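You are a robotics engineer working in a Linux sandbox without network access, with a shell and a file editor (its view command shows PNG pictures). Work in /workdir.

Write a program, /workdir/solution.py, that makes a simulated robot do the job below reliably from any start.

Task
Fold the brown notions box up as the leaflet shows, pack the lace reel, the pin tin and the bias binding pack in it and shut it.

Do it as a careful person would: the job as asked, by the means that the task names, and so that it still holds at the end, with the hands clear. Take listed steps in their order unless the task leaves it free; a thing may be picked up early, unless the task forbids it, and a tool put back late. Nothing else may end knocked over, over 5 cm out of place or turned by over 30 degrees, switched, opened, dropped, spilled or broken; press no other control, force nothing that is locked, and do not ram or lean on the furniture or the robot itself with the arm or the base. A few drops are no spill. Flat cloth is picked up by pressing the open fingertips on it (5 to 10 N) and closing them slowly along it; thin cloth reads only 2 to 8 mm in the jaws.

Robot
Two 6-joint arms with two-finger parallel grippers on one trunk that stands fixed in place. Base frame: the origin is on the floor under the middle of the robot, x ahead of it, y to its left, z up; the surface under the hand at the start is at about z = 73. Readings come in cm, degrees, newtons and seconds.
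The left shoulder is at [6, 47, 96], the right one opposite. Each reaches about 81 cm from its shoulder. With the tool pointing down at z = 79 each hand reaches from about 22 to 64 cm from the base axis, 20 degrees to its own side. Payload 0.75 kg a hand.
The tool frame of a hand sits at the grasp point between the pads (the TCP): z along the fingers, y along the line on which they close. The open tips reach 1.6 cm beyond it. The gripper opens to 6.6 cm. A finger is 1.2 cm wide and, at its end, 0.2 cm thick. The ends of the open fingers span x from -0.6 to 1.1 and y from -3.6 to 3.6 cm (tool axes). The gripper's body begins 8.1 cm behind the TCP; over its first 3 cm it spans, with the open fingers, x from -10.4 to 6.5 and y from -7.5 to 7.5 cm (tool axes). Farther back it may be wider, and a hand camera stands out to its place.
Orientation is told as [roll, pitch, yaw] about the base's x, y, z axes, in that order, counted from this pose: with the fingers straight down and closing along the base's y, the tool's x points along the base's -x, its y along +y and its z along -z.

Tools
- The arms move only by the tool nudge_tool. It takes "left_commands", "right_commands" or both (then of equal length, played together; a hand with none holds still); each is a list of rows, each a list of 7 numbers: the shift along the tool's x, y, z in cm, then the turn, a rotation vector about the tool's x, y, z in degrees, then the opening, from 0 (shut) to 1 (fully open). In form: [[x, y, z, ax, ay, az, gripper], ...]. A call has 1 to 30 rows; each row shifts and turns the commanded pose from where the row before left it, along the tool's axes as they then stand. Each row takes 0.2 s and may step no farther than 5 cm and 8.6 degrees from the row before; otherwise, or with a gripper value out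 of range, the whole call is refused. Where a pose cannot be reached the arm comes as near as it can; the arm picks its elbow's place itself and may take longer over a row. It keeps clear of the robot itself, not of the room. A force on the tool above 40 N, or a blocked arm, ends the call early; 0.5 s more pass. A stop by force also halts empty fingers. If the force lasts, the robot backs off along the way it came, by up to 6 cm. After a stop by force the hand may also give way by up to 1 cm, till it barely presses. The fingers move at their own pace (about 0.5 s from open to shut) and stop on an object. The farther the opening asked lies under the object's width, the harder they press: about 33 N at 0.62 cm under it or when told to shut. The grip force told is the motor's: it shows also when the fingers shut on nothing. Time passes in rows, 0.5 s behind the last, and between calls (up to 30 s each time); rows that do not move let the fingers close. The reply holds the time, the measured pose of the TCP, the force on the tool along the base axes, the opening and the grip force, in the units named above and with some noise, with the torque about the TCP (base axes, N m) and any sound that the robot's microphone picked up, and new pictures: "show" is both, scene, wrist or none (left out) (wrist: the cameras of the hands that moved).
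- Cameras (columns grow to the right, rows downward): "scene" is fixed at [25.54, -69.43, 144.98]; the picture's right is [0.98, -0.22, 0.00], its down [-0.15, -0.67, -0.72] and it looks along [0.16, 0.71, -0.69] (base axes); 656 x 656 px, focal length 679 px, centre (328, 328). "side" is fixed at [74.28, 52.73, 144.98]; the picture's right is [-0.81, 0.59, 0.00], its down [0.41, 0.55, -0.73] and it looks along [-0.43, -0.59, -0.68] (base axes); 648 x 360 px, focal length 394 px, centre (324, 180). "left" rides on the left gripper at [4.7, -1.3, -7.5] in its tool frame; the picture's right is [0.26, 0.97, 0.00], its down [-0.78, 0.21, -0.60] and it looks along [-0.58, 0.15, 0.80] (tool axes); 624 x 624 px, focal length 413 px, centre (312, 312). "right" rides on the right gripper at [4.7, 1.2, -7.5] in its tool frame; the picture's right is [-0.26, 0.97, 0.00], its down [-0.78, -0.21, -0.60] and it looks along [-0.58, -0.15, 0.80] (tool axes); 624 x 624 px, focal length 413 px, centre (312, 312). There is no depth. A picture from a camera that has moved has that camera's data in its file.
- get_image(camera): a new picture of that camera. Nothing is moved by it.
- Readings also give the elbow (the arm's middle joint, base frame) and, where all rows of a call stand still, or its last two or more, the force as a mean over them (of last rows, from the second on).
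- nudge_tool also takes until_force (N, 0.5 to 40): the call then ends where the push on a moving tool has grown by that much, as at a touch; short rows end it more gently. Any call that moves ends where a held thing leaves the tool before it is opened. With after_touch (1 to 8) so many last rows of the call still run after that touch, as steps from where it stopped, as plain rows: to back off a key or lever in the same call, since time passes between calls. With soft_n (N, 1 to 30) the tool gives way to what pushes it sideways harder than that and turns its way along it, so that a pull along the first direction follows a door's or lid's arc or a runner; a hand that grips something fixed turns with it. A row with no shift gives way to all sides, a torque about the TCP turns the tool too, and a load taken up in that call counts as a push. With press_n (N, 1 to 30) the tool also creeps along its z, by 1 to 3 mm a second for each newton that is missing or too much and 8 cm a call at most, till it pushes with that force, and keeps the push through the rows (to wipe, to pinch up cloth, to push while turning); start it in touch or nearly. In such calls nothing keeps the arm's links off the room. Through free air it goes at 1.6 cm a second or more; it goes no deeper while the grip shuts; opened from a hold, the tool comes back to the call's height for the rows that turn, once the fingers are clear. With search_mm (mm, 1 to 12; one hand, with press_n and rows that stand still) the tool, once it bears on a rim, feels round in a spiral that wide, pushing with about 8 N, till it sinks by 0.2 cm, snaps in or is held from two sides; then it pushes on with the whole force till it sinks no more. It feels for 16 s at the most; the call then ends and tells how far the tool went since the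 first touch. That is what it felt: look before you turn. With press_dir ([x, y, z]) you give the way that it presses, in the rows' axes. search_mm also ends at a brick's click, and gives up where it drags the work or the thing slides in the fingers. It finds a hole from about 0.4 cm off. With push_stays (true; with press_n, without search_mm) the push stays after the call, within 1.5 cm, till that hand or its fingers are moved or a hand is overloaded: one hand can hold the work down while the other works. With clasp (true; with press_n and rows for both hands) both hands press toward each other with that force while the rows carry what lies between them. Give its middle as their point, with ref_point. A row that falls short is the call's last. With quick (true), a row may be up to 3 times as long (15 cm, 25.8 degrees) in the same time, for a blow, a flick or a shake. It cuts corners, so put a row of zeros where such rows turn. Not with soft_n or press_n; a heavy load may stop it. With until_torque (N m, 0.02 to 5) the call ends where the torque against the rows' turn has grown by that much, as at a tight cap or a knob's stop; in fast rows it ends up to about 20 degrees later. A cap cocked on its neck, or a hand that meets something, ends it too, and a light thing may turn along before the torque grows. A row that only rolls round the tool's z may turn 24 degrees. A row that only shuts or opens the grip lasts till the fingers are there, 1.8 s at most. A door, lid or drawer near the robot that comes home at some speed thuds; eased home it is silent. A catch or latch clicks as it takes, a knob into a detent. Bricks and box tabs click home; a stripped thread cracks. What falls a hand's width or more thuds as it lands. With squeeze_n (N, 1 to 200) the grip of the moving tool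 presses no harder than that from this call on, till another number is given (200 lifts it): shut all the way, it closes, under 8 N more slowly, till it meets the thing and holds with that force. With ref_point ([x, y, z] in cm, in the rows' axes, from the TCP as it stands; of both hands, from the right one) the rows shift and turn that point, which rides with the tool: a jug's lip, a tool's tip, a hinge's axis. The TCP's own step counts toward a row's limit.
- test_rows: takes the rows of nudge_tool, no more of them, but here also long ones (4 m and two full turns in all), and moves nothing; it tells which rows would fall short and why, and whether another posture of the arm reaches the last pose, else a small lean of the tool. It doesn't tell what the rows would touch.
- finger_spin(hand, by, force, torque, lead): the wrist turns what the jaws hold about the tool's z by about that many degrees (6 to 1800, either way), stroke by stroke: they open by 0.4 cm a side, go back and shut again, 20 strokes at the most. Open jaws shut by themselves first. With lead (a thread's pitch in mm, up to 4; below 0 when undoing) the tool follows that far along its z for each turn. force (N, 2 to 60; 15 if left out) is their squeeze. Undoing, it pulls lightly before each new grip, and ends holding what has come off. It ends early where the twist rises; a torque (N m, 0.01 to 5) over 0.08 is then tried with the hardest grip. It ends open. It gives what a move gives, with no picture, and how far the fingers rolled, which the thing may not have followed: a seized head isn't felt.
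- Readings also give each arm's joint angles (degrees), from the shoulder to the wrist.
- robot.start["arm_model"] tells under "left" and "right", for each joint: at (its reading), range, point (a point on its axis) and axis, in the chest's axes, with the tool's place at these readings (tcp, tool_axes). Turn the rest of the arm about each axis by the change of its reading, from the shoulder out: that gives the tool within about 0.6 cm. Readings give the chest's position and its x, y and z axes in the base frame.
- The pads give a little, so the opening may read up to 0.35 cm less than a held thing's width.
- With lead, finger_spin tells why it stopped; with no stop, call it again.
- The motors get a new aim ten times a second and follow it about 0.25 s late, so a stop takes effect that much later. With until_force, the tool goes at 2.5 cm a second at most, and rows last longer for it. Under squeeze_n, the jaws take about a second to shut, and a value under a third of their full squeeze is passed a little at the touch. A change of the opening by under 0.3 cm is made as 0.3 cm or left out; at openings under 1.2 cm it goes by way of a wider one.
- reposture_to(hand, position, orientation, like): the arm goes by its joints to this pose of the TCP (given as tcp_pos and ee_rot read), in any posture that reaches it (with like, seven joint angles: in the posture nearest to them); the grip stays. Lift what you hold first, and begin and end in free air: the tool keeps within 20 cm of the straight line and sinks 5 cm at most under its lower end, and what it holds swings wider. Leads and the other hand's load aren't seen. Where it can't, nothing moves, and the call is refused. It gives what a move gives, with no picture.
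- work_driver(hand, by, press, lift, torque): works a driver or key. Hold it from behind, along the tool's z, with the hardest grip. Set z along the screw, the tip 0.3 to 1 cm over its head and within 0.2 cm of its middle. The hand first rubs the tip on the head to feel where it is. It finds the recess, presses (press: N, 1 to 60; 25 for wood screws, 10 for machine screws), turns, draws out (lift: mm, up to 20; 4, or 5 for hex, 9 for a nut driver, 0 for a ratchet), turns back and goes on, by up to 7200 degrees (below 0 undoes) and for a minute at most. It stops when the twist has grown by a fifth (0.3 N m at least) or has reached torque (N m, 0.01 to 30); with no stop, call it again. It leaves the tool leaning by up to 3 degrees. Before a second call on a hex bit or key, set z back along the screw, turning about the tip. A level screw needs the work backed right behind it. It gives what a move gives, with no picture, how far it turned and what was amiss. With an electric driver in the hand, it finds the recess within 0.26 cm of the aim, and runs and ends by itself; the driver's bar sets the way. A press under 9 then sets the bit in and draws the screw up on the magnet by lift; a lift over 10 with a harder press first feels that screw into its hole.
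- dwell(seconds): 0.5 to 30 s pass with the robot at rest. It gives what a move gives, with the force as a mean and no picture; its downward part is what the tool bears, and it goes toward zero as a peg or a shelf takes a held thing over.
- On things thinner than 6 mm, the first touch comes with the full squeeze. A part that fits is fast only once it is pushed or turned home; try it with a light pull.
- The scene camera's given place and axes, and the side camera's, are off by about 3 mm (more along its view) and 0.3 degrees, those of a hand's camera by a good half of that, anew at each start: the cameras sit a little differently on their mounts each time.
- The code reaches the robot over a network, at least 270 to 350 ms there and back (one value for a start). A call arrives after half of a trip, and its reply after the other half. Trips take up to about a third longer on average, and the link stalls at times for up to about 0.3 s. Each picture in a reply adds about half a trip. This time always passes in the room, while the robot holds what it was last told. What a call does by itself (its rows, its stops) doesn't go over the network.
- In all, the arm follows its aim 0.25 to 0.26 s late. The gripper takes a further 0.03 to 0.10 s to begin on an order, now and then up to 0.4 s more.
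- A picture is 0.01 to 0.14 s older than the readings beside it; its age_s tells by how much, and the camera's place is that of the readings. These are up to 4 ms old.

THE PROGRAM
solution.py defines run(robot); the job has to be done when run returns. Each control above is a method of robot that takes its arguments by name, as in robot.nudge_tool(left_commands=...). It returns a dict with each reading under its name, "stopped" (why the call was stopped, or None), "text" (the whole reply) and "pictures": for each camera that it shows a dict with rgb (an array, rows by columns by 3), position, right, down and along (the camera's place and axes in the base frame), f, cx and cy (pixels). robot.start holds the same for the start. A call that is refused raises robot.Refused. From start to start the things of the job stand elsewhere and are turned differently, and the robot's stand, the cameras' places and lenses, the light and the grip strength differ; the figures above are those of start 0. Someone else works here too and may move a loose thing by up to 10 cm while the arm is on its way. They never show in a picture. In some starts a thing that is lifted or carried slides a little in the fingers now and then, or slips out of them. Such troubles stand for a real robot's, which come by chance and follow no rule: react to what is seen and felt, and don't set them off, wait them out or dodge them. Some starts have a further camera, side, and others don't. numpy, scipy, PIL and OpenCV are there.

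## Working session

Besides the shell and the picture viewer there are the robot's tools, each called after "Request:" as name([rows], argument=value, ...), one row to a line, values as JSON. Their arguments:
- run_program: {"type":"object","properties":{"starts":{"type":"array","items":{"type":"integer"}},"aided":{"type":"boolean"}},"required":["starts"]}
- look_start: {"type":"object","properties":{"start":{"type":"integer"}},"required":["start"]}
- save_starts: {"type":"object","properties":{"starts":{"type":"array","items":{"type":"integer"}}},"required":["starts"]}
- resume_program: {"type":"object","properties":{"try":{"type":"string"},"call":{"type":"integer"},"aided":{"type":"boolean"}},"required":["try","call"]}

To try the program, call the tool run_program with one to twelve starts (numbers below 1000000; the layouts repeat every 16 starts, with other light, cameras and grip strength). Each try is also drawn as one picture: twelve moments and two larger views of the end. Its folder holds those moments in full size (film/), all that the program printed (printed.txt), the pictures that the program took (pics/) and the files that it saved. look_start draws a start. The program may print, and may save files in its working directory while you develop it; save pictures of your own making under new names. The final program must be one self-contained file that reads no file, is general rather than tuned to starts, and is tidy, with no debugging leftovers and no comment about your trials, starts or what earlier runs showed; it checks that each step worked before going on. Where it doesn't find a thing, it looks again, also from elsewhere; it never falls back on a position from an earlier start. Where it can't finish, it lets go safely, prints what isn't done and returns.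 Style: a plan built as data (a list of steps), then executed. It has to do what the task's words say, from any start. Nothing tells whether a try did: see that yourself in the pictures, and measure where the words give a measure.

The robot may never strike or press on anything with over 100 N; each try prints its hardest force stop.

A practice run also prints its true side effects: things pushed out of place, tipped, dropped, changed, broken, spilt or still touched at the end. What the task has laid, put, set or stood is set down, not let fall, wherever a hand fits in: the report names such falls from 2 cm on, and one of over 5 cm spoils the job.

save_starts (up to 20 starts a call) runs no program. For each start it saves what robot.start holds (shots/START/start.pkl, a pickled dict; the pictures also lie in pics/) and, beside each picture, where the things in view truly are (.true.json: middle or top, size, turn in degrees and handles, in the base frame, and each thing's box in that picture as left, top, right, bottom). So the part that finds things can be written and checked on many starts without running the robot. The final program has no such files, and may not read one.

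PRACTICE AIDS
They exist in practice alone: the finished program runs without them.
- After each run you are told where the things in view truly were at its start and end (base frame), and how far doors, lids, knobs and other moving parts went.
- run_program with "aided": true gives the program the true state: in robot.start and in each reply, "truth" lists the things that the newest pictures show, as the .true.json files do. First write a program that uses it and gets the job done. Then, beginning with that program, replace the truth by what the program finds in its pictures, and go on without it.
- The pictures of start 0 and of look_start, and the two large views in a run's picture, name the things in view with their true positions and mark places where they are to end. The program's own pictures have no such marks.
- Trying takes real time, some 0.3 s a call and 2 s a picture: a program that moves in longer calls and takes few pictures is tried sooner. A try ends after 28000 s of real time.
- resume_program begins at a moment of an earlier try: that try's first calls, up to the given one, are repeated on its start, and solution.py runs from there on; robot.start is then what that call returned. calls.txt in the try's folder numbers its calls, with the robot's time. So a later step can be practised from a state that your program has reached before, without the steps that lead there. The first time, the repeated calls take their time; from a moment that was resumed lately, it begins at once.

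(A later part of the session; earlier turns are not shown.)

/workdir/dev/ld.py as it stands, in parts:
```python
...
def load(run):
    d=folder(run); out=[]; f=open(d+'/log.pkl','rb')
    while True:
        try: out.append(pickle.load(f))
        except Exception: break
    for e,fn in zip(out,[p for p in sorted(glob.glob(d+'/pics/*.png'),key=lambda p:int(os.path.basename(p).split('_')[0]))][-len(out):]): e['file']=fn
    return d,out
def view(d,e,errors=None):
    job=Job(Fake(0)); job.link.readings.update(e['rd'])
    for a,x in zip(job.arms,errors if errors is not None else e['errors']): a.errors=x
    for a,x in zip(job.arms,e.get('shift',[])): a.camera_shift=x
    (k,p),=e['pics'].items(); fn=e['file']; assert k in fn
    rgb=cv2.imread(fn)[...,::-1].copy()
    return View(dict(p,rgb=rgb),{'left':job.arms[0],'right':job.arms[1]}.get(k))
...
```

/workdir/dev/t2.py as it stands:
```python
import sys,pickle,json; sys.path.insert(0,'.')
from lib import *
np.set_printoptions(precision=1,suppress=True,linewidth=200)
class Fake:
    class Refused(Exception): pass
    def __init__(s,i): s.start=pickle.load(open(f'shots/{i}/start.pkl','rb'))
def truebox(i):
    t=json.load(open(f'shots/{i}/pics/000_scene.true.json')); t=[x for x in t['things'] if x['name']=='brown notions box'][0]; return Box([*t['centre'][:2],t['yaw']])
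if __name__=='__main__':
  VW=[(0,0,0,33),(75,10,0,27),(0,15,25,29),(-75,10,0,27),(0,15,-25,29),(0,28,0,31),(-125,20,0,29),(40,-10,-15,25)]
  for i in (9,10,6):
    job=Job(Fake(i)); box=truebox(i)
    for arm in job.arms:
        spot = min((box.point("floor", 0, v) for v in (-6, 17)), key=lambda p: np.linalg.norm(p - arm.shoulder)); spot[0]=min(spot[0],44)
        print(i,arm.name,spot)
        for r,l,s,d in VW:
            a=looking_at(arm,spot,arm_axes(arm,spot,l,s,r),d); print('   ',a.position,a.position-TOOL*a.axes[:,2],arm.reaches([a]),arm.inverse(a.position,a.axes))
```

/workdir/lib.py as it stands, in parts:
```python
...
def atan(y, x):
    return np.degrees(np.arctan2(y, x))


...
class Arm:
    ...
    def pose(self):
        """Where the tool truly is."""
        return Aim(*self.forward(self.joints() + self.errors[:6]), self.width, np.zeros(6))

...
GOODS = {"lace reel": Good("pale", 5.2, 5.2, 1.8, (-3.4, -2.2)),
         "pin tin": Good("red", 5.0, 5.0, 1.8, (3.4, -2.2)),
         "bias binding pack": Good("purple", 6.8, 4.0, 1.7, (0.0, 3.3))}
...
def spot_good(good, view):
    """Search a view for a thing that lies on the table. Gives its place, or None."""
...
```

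Request:
resume_program(try="105_start5", call=418, aided=true)

```text
start 5: the program ran to its end; ended at 1192 s after 144 calls; force stops 0; side effects: none; picture: runs/106_start5/film.png
truly, at the start (base frame, cm): brown notions box middle [43.2, -3.2, 73.1], turned -21.0 degrees; lace reel middle [71.1, 22.8, 73.9], turned 151.0 degrees; brown notions box inside top [43.3, -3.0, 73.3], turned -21.0 degrees; pin tin middle [35.5, -29.9, 73.9], turned 60.0 degrees; bias binding pack middle [41.3, 30.1, 73.8], turned -95.0 degrees; brown notions box inner wall middle [37.9, -17.0, 73.1], turned to 0.0 degrees (shut 90.0, open 0.0); brown notions box left front ear middle [29.5, -8.1, 73.1], turned to -0.0 degrees (shut 90.0, open 0.0); brown notions box wall top middle [38.9, -14.5, 73.1], turned to -0.0 degrees (shut 90.0, open 0.0); brown notions box front wall middle [39.9, -11.9, 73.1], turned to -0.0 degrees (shut 90.0, open 0.0); brown notions box left side middle [32.9, 0.8, 73.1], turned to 0.0 degrees (shut 90.0, open 0.0); brown notions box left back ear middle [36.2, 9.4, 73.1], turned to 0.0 degrees (shut 90.0, open 0.0); brown notions box left lid wing middle [40.5, 17.6, 73.1], turned to 0.0 degrees (shut 90.0, open 0.0); brown notions box right front ear middle [50.1, -16.0, 73.1], turned to -0.0 degrees (shut 90.0, open 0.0); brown notions box right side middle [53.6, -7.2, 73.1], turned to 0.0 degrees (shut 90.0, open 0.0); brown notions box lid middle [49.7, 13.7, 73.1], turned to -0.0 degrees (shut 90.0, open 0.0); brown notions box back wall middle [46.6, 5.5, 73.1], turned to -0.0 degrees (shut 90.0, open 0.0)
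truly, at the end (base frame, cm): brown notions box middle [37.6, -0.7, 73.1], turned 0.0 degrees; lace reel middle [34.1, -3.2, 74.2], turned 80.0 degrees; brown notions box inside top [37.6, -0.5, 73.3], turned 0.0 degrees; pin tin middle [40.7, -2.4, 74.2], turned 179.0 degrees; bias binding pack middle [38.0, 2.7, 74.1], turned -10.0 degrees; folded red blouse middle [46.8, 51.5, 75.7], turned -89.0 degrees; brown notions box wall top middle [37.6, -7.3, 78.0], turned to 89.7 degrees (shut 90.0, open 0.0); folded red blouse middle [47.5, 50.7, 73.9], turned -91.0 degrees; brown notions box left back ear middle [31.7, 5.9, 75.6], turned to 89.5 degrees (shut 90.0, open 0.0); brown notions box front wall middle [37.6, -7.6, 75.6], turned to 89.4 degrees (shut 90.0, open 0.0); brown notions box back wall middle [37.6, 6.3, 75.6], turned to 87.4 degrees (shut 90.0, open 0.0); brown notions box inner wall middle [37.6, -6.9, 75.6], turned to 89.4 degrees (shut 90.0, open 0.0); brown notions box lid flap middle [37.6, -6.5, 76.0], turned to 87.1 degrees (shut 90.0, open 0.0); brown notions box right front ear middle [43.3, -7.3, 75.6], turned to 89.6 degrees (shut 90.0, open 0.0); brown notions box right back ear middle [43.6, 5.9, 75.6], turned to 89.4 degrees (shut 90.0, open 0.0); brown notions box lid middle [37.6, 0.0, 78.0], turned to 92.5 degrees (shut 90.0, open 0.0)
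truly, parts that move: brown notions box inner wall turns from 90 (shut) to 0 (open) degrees: 0 at the start, 0 to 92.9 on the way, 89.4 at the end; brown notions box left front ear turns from 90 (shut) to 0 (open) degrees: -0 at the start, -0 to 90.7 on the way, 89.6 at the end; brown notions box wall top turns from 90 (shut) to 0 (open) degrees: -0 at the start, -0 to 89.7 on the way, 89.7 at the end; brown notions box front wall turns from 90 (shut) to 0 (open) degrees: -0 at the start, -0 to 90.5 on the way, 89.4 at the end; brown notions box left side turns from 90 (shut) to 0 (open) degrees: 0 at the start, 0 to 89.8 on the way, 89.8 at the end; brown notions box left back ear turns from 90 (shut) to 0 (open) degrees: 0 at the start, 0 to 103.5 on the way, 89.5 at the end; brown notions box left lid wing turns from 90 (shut) to 0 (open) degrees: 0 at the start, 0 to 94.5 on the way, 94.5 at the end; brown notions box right front ear turns from 90 (shut) to 0 (open) degrees: -0 at the start, -0 to 90.1 on the way, 89.6 at the end
418:stand the box ready for pa #424 t=925 [37.9 -0.1 -0.1] [ 0.2  0.2 -0.1] LF=85/90! RF=83/90! LB=95/91! WT=90/86!
424:pack the lace reel #439 t=955 [37.6 -0.2 -0.3] [ 0.1  0.2 -0.3] LS=89/89 LF=85/90! WT=91/86!
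439:pack the pin tin #454 t=986 [37.7 -0.2 -0.2] [ 0.2  0.2 -0.2] LF=85/90! RB=88/87 WT=91/86!
454:pack the bias binding pack #461 t=1002 [37.7 -0.2 -0.2] [ 0.2  0.2 -0.2] LF=85/90! WT=91/86!
pack the bias binding pack: the bias binding pack is not properly in the hand
468:pack the bias binding pack #487 t=1046 [37.7 -0.2 -0.2] [ 0.2  0.2 -0.2] LF=85/90! WT=91/86!
pack the bias binding pack: the bias binding pack is not properly in the hand
494:pack the bias binding pack #521 t=1108 [37.7 -0.3 -0.4] [ 0.2  0.1 -0.4] WT=91/86!
  529 WT=86.3 BW=28.1 FL=48.1 37.5 -0.4 73.1  r [ 1.9 -5.6  8.7][-2.1 -5.7  8.7] F=[0. 0. 4.] g=0
  531 WT=87.4 BW=28.1 FL=48.1 37.5 -0.4 73.1  r [ 1.8 -5.5  5.7][-2.2 -5.5  5.7] F=[-5. -3. 24.] g=0
  533 WT=89.1 LID=-0.2 FL=48.1 37.5 -0.4 73.1  l [ 0.1 25.9  8.8][ 0.1 26.9  7.6] F=[ 2. -0.  3.] g=0
  536 WT=89.7 BW=90.8 LID=60.8 FL=48.1 37.5 -0.4 73.1  l [-0.1  0.7  8.2][-0.2  6.5  5.1] F=[-7. 11. 20.] g=0
  538 WT=89.7 BW=91.0 LID=60.5 FL=48.1 37.5 -0.5 73.1  r [  1.8 -12.6   6.5][ -2.1 -12.6   6.5] F=[ 7.  3. -8.] g=0
  540 WT=89.7 BW=91.1 LID=63.1 FL=48.1 37.5 -0.5 73.1  l [-0.1  0.5  7.9][-0.2  6.4  5.1] F=[-9. 12. 22.] g=0
  542 WT=89.7 BW=91.1 LID=63.2 FL=48.1 37.6 -0.6 73.1  r [ -2.7 -12.2   5.9] F=[-6. -6.  1.] g=21
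  544 WT=89.7 BW=91.1 LID=63.2 FL=48.1 37.6 -0.6 73.1  r [ -0.2 -11.6   7. ] F=[-0.  0. -6.] g=21
  546 WT=89.7 BW=91.1 LID=63.1 FL=48.1 37.6 -0.6 73.1  r [-0.4 -9.9  7. ] F=[-7. -8.  2.] g=21
  548 WT=89.7 BW=91.0 LID=75.0 FL=114.8 37.6 -0.7 73.1  l [-0.  -0.1  6.6][-0.1  6.2  5. ] F=[-8. 13. 20.] g=0 r [-0.6 -5.5  5.4] F=[ 10.   5. -10.] g=21
  550 WT=89.7 BW=90.9 LID=77.1 FL=98.2 37.6 -0.7 73.1  l [-0.  -0.2  6.4][-0.1  6.2  5. ] F=[-8. 10. 21.] g=0 r [-0.1 -9.9  6.2] F=[ 8.  6. -6.] g=22
  552 WT=89.7 BW=90.9 LID=91.5 FL=88.9 37.6 -0.7 73.1  l [-0.1 -0.4  4.7][-0.1  6.2  4.9] F=[-9. 10. 22.] g=0
521:shut the lid #558 t=1181 [37.4 -0.6 -1. ] [-0.2  0.1 -1. ] RS=91/89 LF=86/90! RF=85/90! LB=94/90! RB=89/100! BW=87/91! LID=101/92! FL=87/87
The box is folded, packed and shut.
```

```bash
cd /workdir; grep "pack the" runs/106_start5/trace.txt | cut -c1-200 | awk '{print}' | sed -n '8,12p;26,48p'; ls runs/106_start5/pics | tr '\n' ' '
```

```text
433 pack the lace  l rows=13 pn= tip=[34.42 -2.41 80.57] off=[-0.11 -0.01  0.07] rot=[ 0.1  0.2 -0.2] F=[ 2. -2.  3.] w=5.07 g=8.3  
434 pack the lace  l rows=3 pn= tip=[34.38 -2.26 75.48] off=[-0.15  0.14 -0.03] rot=[ 0.3  0.1 -0.1] F=[-2.  2.  3.] w=5.07 g=8.5  
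435 pack the lace  l rows=2 pn= tip=[34.29 -2.27 74.02] off=[-0.23  0.13  0.02] rot=[ 0.3  0.3 -0.2] F=[-6.  9.  6.] w=5.07 g=7.9  
436 pack the lace  l rows=7 pn= tip=[34.47 -2.35 80.26] off=[-0.05  0.05 -0.25] rot=[ 0.4  0.2 -0.2] F=[-1.  0. -5.] w=5.85 g=0.1  
437 pack the lace  l rows=5 pn= tip=[34.63 -2.29 92.14] off=[0.09 0.12 0.14] rot=[ 0.1 -0.1  0.1] F=[-0.  0. -4.] w=5.85 g=0.1  
453 pack the pin t r rows=9 pn= tip=[33.46 -5.95 91.66] off=[-0.18  0.13 -0.03] rot=[-0.  -0.2  0.1] F=[-3. -5.  1.] w=6.6 g=0.1  
455 pack the bias  r rows=2 pn= tip=[33.38 -6.07 91.94] off=[-0.25  0.02 -0.06] rot=[-0.5  0.1  0.1] F=[ -7. -10.  -4.] w=6.6 g=0.0  
456 pack the bias  r rows=11 pn= tip=[ 29.97 -32.95  97.57] off=[-0.04  0.05  0.17] rot=[-0.2 -0.3  0.2] F=[6. 4. 3.] w=6.6 g=0.0  
457 pack the bias  l rows=8 pn= tip=[34.64 35.28 81.16] off=[ 0.03  0.1  -0.05] rot=[0.1 0.1 0.1] F=[ 2. -1.  3.] w=6.57 g=0.2  
459 pack the bias  l rows=5 pn= tip=[38.72 35.35 73.46] off=[-0.33  0.21 -0.19] rot=[-0.   0.7 -0.1] F=[-5.  2.  5.] w=6.57 g=0.0  
460 pack the bias  l rows=7 pn= tip=[38.97 35.27 73.41] off=[-0.1   0.13 -0.24] rot=[-0.   0.2  0.3] F=[-2.  2.  2.] w=4.68 g=8.3  
461 pack the bias  l rows=1 pn= tip=[38.99 35.3  75.53] off=[-0.07  0.15 -0.13] rot=[0.1 0.3 0. ] F=[ 3. -1. -6.] w=4.68 g=8.3  
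462 pack the bias  l rows=2 pn= tip=[38.98 35.33 75.55] off=[-0.08  0.18 -0.05] rot=[0.1 0.3 0.1] F=[ 1. -1. -1.] w=4.68 g=7.9  
463 pack the bias  l rows=1 pn= tip=[39.02 35.26 74.89] off=[-0.05  0.12 -0.22] rot=[-0.   0.3  0.1] F=[-1. -0.  2.] w=4.68 g=8.5  
464 pack the bias  l rows=2 pn= tip=[38.92 35.28 73.4 ] off=[-0.14  0.14 -0.21] rot=[0.  0.4 0.1] F=[-4.  1.  3.] w=4.65 g=8.1  
465 pack the bias  l rows=7 pn= tip=[39.01 35.33 79.96] off=[-0.06  0.18 -0.15] rot=[0.2 0.1 0.2] F=[-1.  1. -7.] w=5.46 g=0.0  
466 pack the bias  l rows=8 pn= tip=[38.38 35.19 82.91] off=[ 0.08  0.09 -0.1 ] rot=[-0.  -0.1  0.1] F=[ 5. -2. -5.] w=6.57 g=0.0  
467 pack the bias  l rows=4 pn= tip=[38.27 35.07 91.77] off=[-0.02 -0.04 -0.23] rot=[0.1 0.4 0.1] F=[ 0. -1. -6.] w=6.57 g=0.1  
468 pack the bias  r rows=8 pn= tip=[ 29.78 -33.12 100.31] off=[-0.22 -0.11 -0.09] rot=[-0.3 -0.   0. ] F=[-0.  2. -5.] w=6.6 g=0.1  
469 pack the bias  l rows=5 pn= tip=[29.97 33.06 97.26] off=[-0.03  0.06 -0.14] rot=[ 0.1  0.  -0.2] F=[ 0. -1. -5.] w=6.57 g=0.1  
470 pack the bias  r rows=2 pn= tip=[ 29.98 -33.05  97.48] off=[-0.03 -0.04  0.08] rot=[-0.3 -0.1 -0.2] F=[ 1. -0.  4.] w=6.6 g=0.0  
471 pack the bias  l rows=6 pn= tip=[37.71 35.11 94.9 ] off=[ 0.01  0.   -0.18] rot=[ 0.   0.4 -0. ] F=[-7.  2. -0.] w=6.57 g=0.0  
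473 pack the bias  r rows=6 pn= tip=[ 37.47 -35.17  95.01] off=[-0.23 -0.05 -0.07] rot=[-0.4  0.4 -0.2] F=[-9. -2. -0.] w=6.6 g=0.0  
475 pack the bias  l rows=7 pn= tip=[51.46 32.83 94.86] off=[-0.08  0.17 -0.22] rot=[-0.1  0.4 -0.3] F=[-11.   3.  -3.] w=6.57 g=0.1  
477 pack the bias  r rows=7 pn= tip=[ 51.24 -32.7   95.14] off=[-0.3  -0.03  0.06] rot=[-0.4  0.5  0.3] F=[-12.  -3.  -3.] w=6.6 g=0.0  
481 pack the bias  l rows=8 pn= tip=[30.14 32.82 97.42] off=[ 0.13 -0.17  0.02] rot=[-0.2 -0.1 -0.1] F=[ 6. -3.  2.] w=6.57 g=0.2  
482 pack the bias  r rows=8 pn= tip=[ 29.97 -32.95  97.64] off=[-0.03  0.05  0.24] rot=[-0.1 -0.2  0.2] F=[8. 4. 2.] w=6.6 g=0.0  
483 pack the bias  l rows=8 pn= tip=[34.7  34.85 81.16] off=[ 0.09  0.05 -0.05] rot=[-0.   0.2  0. ] F=[ 1. -0.  4.] w=6.57 g=0.1  
476_left.json 476_left.png 482_right.json 482_right.png 486_left.json 486_left.png 498_left.json 498_left.png 502_right.json 502_right.png 513_right.json 513_right.png 518_left.json 518_left.png 532_left.json 532_left.png 534_right.json 534_right.png 536_left.json 536_left.png 538_right.json 538_right.png 539_scene.json 539_scene.png 540_side.json 540_side.png 544_left.json 544_left.png 558_left.json 558_left.png 560_right.json 560_right.png 562_left.json 562_left.png 564_right.json 564_right.png 565_scene.json 565_scene.png 566_side.json 566_side.png 570_left.json 570_left.png 581_left.json 581_left.png 584_left.json 584_left.png 587_right.json 587_right.png 589_scene.json 589_scene.png 591_scene.json 591_scene.png 593_scene.json 593_scene.png 596_scene.json 596_scene.png 598_scene.json 598_scene.png 600_scene.json 600_scene.png 602_scene.json 602_scene.png 604_scene.json 604_scene.png 606_scene.json 606_scene.png 608_scene.json 608_scene.png 610_scene.json 610_scene.png 612_scene.json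 612_scene.png 618_right.json 618_right.png 
```

View /workdir/runs/106_start5/film.png

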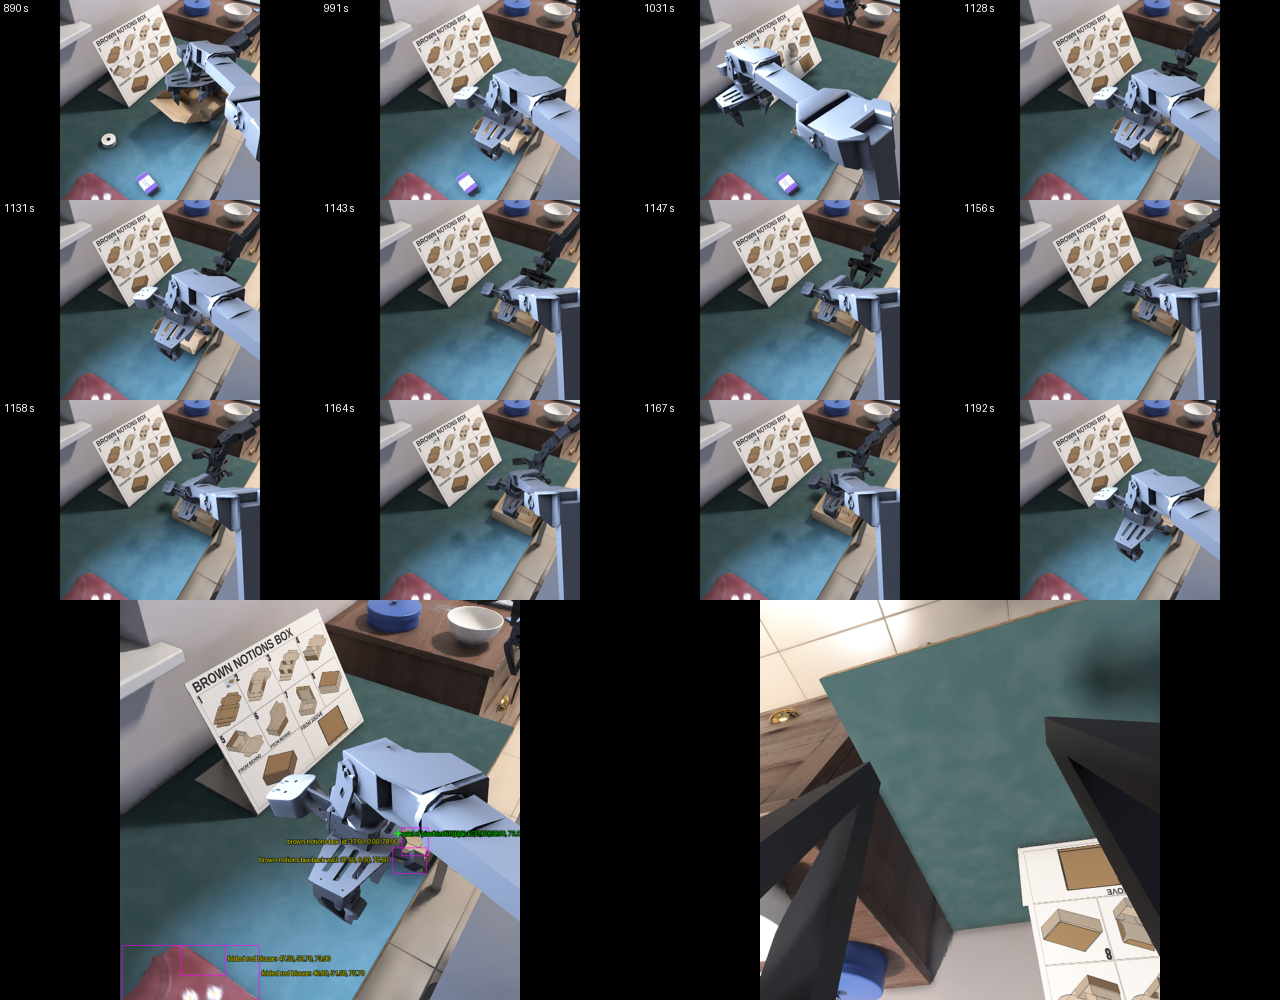

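```bash
cd /workdir; cat dev/ld.py; cat sheet.py | head -20; python3 - <<'P'
from PIL import Image
n=['486_left','498_left','513_right','518_left','544_left','581_left','587_right','618_right']
S=Image.new('RGB',(4*400,800))
for i,k in enumerate(n): S.paste(Image.open(f'runs/106_start5/pics/{k}.png').resize((400,400)),(i%4*400,i//4*400))
S.save('tmp/s.png')
P
```

```text
import sys,pickle,json,glob,os,time; sys.path.insert(0,'.'); sys.path.insert(0,'dev')
from lib import *
from t1 import draw,sheet
from t2 import Fake
np.set_printoptions(precision=2,suppress=True,linewidth=220)
def folder(run):
    return run if os.path.isdir(run) else sorted(glob.glob(f'runs/{int(run.split("_")[0]):03d}_start'+(run.split('_')[1] if '_' in run else '*')))[0]
def load(run):
    d=folder(run); out=[]; f=open(d+'/log.pkl','rb')
    while True:
        try: out.append(pickle.load(f))
        except Exception: break
    for e,fn in zip(out,[p for p in sorted(glob.glob(d+'/pics/*.png'),key=lambda p:int(os.path.basename(p).split('_')[0]))][-len(out):]): e['file']=fn
    return d,out
def view(d,e,errors=None):
    job=Job(Fake(0)); job.link.readings.update(e['rd'])
    for a,x in zip(job.arms,errors if errors is not None else e['errors']): a.errors=x
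    for a,x in zip(job.arms,e.get('shift',[])): a.camera_shift=x
    (k,p),=e['pics'].items(); fn=e['file']; assert k in fn
    rgb=cv2.imread(fn)[...,::-1].copy()
    return View(dict(p,rgb=rgb),{'left':job.arms[0],'right':job.arms[1]}.get(k))
def tbox(e,base=None):
    t=e['truth']; return {k:t[k]['now'] for k in PANELS if k in t and 'now' in t[k]}
import sys,glob,cv2,numpy as np
from PIL import Image
# sheet.py run pattern cols size [from to]
run,pat,cols,sz=sys.argv[1],sys.argv[2],int(sys.argv[3]),int(sys.argv[4])
d=glob.glob(f'/workdir/runs/{int(run):03d}_*')[0] if run.isdigit() else run
fs=sorted(f for p in pat.split(',') for f in glob.glob(f'{d}/pics/*{p}*.png'))
if len(sys.argv)>5: fs=[f for f in fs if int(sys.argv[5])<=int(f.split('/')[-1].split('_')[0])<=int(sys.argv[6])]
ims=[]
for f in fs:
    a=np.array(Image.open(f).convert('RGB')); k=sz/max(a.shape[:2]); a=cv2.resize(a,None,fx=k,fy=k,interpolation=cv2.INTER_AREA)
    o=np.zeros((sz,sz,3),np.uint8); o[:a.shape[0],:a.shape[1]]=a[:sz,:sz]; cv2.putText(o,f.split('/')[-1][:-4],(3,14),0,.5,(255,255,0),1); ims.append(o)
while len(ims)%cols: ims.append(ims[0]*0)
Image.fromarray(np.vstack([np.hstack(ims[i:i+cols]) for i in range(0,len(ims),cols)])).save('/workdir/tmp/s.png')
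```

View /workdir/tmp/s.png

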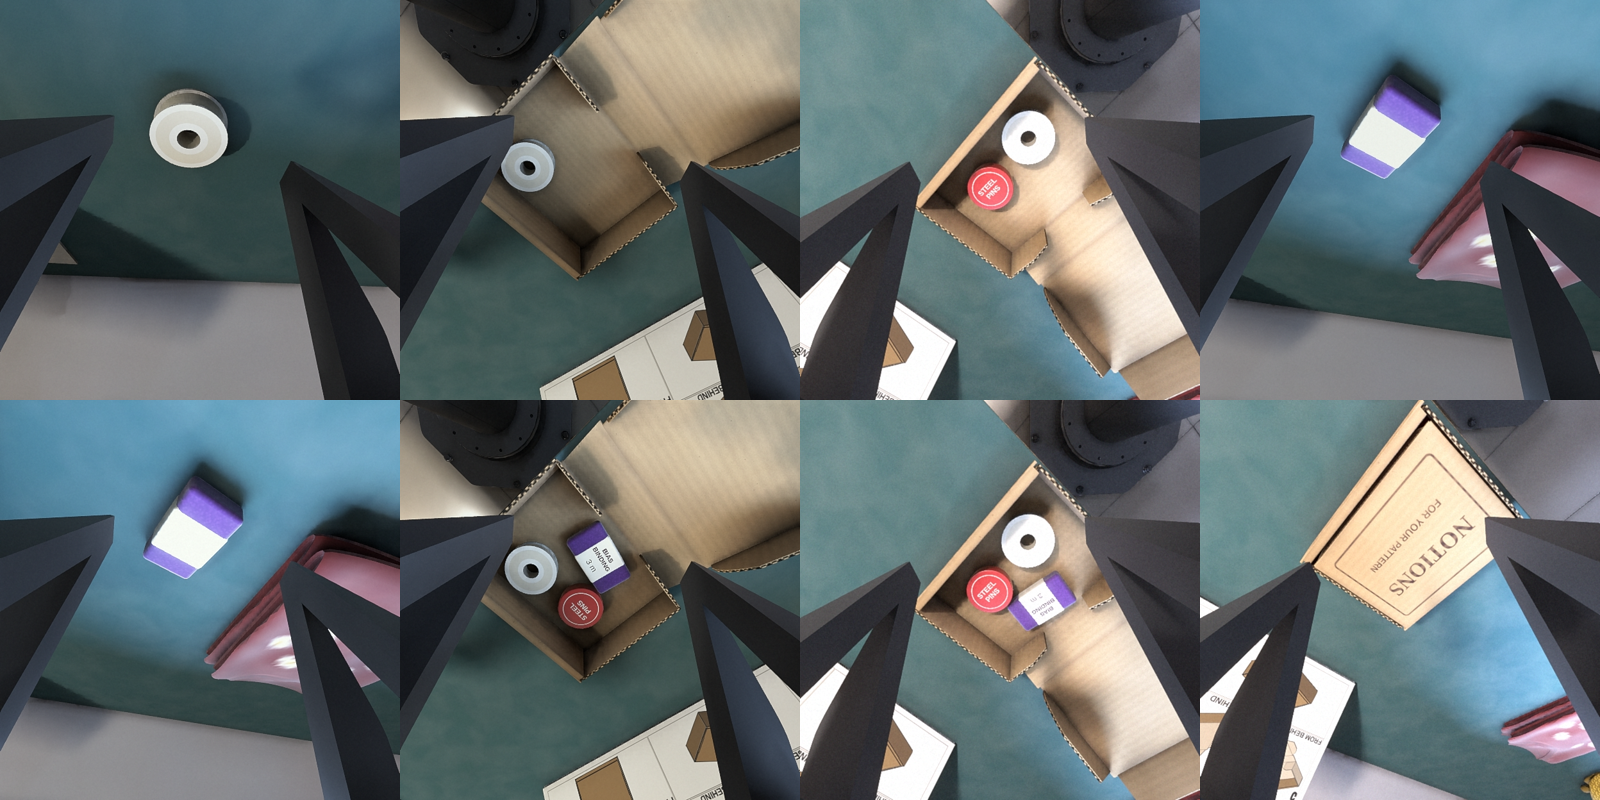

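```bash
cd /workdir; grep -h "get the bias\|pack the bias" runs/*/trace.txt | grep "g=[6-9]\." | awk '{print $1,$2,$(NF-1),$NF}' | tr '\n' ';' | cut -c1-900; echo; cat > tmp/a.py <<'E'
from dev.ld import *
d,L=load('106_5')
for e in L:
    (k,_),=e['pics'].items()
    if k=='left' and 'bias binding pack' in e['truth'] and e['tag'].startswith('pack the bias'):
        v=view(d,e); t=e['truth']['bias binding pack']; p=spot_good(GOODS['bias binding pack'],v)
        R=v.arm.pose().axes
        print(e['n'],e['file'][-12:],p,t['centre'],t['yaw'],t.get('size'),'tool dir',round(atan(R[1,1],R[0,1])-90,1))
print(t)
E
python3 -m tmp.a
```

```text
460 pack w=4.68 g=8.3;461 pack w=4.68 g=8.3;462 pack w=4.68 g=7.9;463 pack w=4.68 g=8.5;464 pack w=4.65 g=8.1;486 pack w=4.65 g=8.2;487 pack w=4.65 g=8.1;488 pack w=4.65 g=8.3;489 pack w=4.65 g=7.9;490 pack w=4.62 g=8.3;512 pack w=4.23 g=8.1;513 pack w=4.23 g=7.8;514 pack w=4.23 g=8.1;515 pack w=4.23 g=8.5;516 pack w=4.23 g=8.3;517 pack w=4.2 g=8.1;

458 518_left.png [ 38.94  35.14 162.59] [38.5, 35.0, 73.8] -18.0 [6.8, 4.0, 1.7] tool dir 0.9
472 532_left.png [ 38.92  35.04 163.19] [38.5, 35.0, 73.8] -16.0 [6.8, 4.0, 1.7] tool dir -20.6
476 536_left.png None [38.5, 35.0, 73.8] -16.0 [6.8, 4.0, 1.7] tool dir -17.8
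484 544_left.png [ 39.04  35.06 163.21] [38.5, 35.0, 73.8] -16.0 [6.8, 4.0, 1.7] tool dir 3.2
498 558_left.png [ 39.09  35.09 165.6 ] [38.7, 34.9, 73.8] -15.0 [6.8, 4.0, 1.7] tool dir -20.4
502 562_left.png None [38.7, 34.9, 73.8] -15.0 [6.8, 4.0, 1.7] tool dir -17.5
510 570_left.png [ 39.23  35.04 164.41] [38.7, 34.9, 73.8] -15.0 [6.8, 4.0, 1.7] tool dir -4.6
521 581_left.png None [37.9, 3.0, 74.1] -10.0 [6.8, 4.0, 1.7] tool dir -56.2
{'name': 'bias binding pack', 'centre': [37.9, 3.0, 74.1], 'size': [6.8, 4.0, 1.7], 'yaw': -10.0, 'tilt': 0, 'foot_top_z': [73.3, 75.0]}
```

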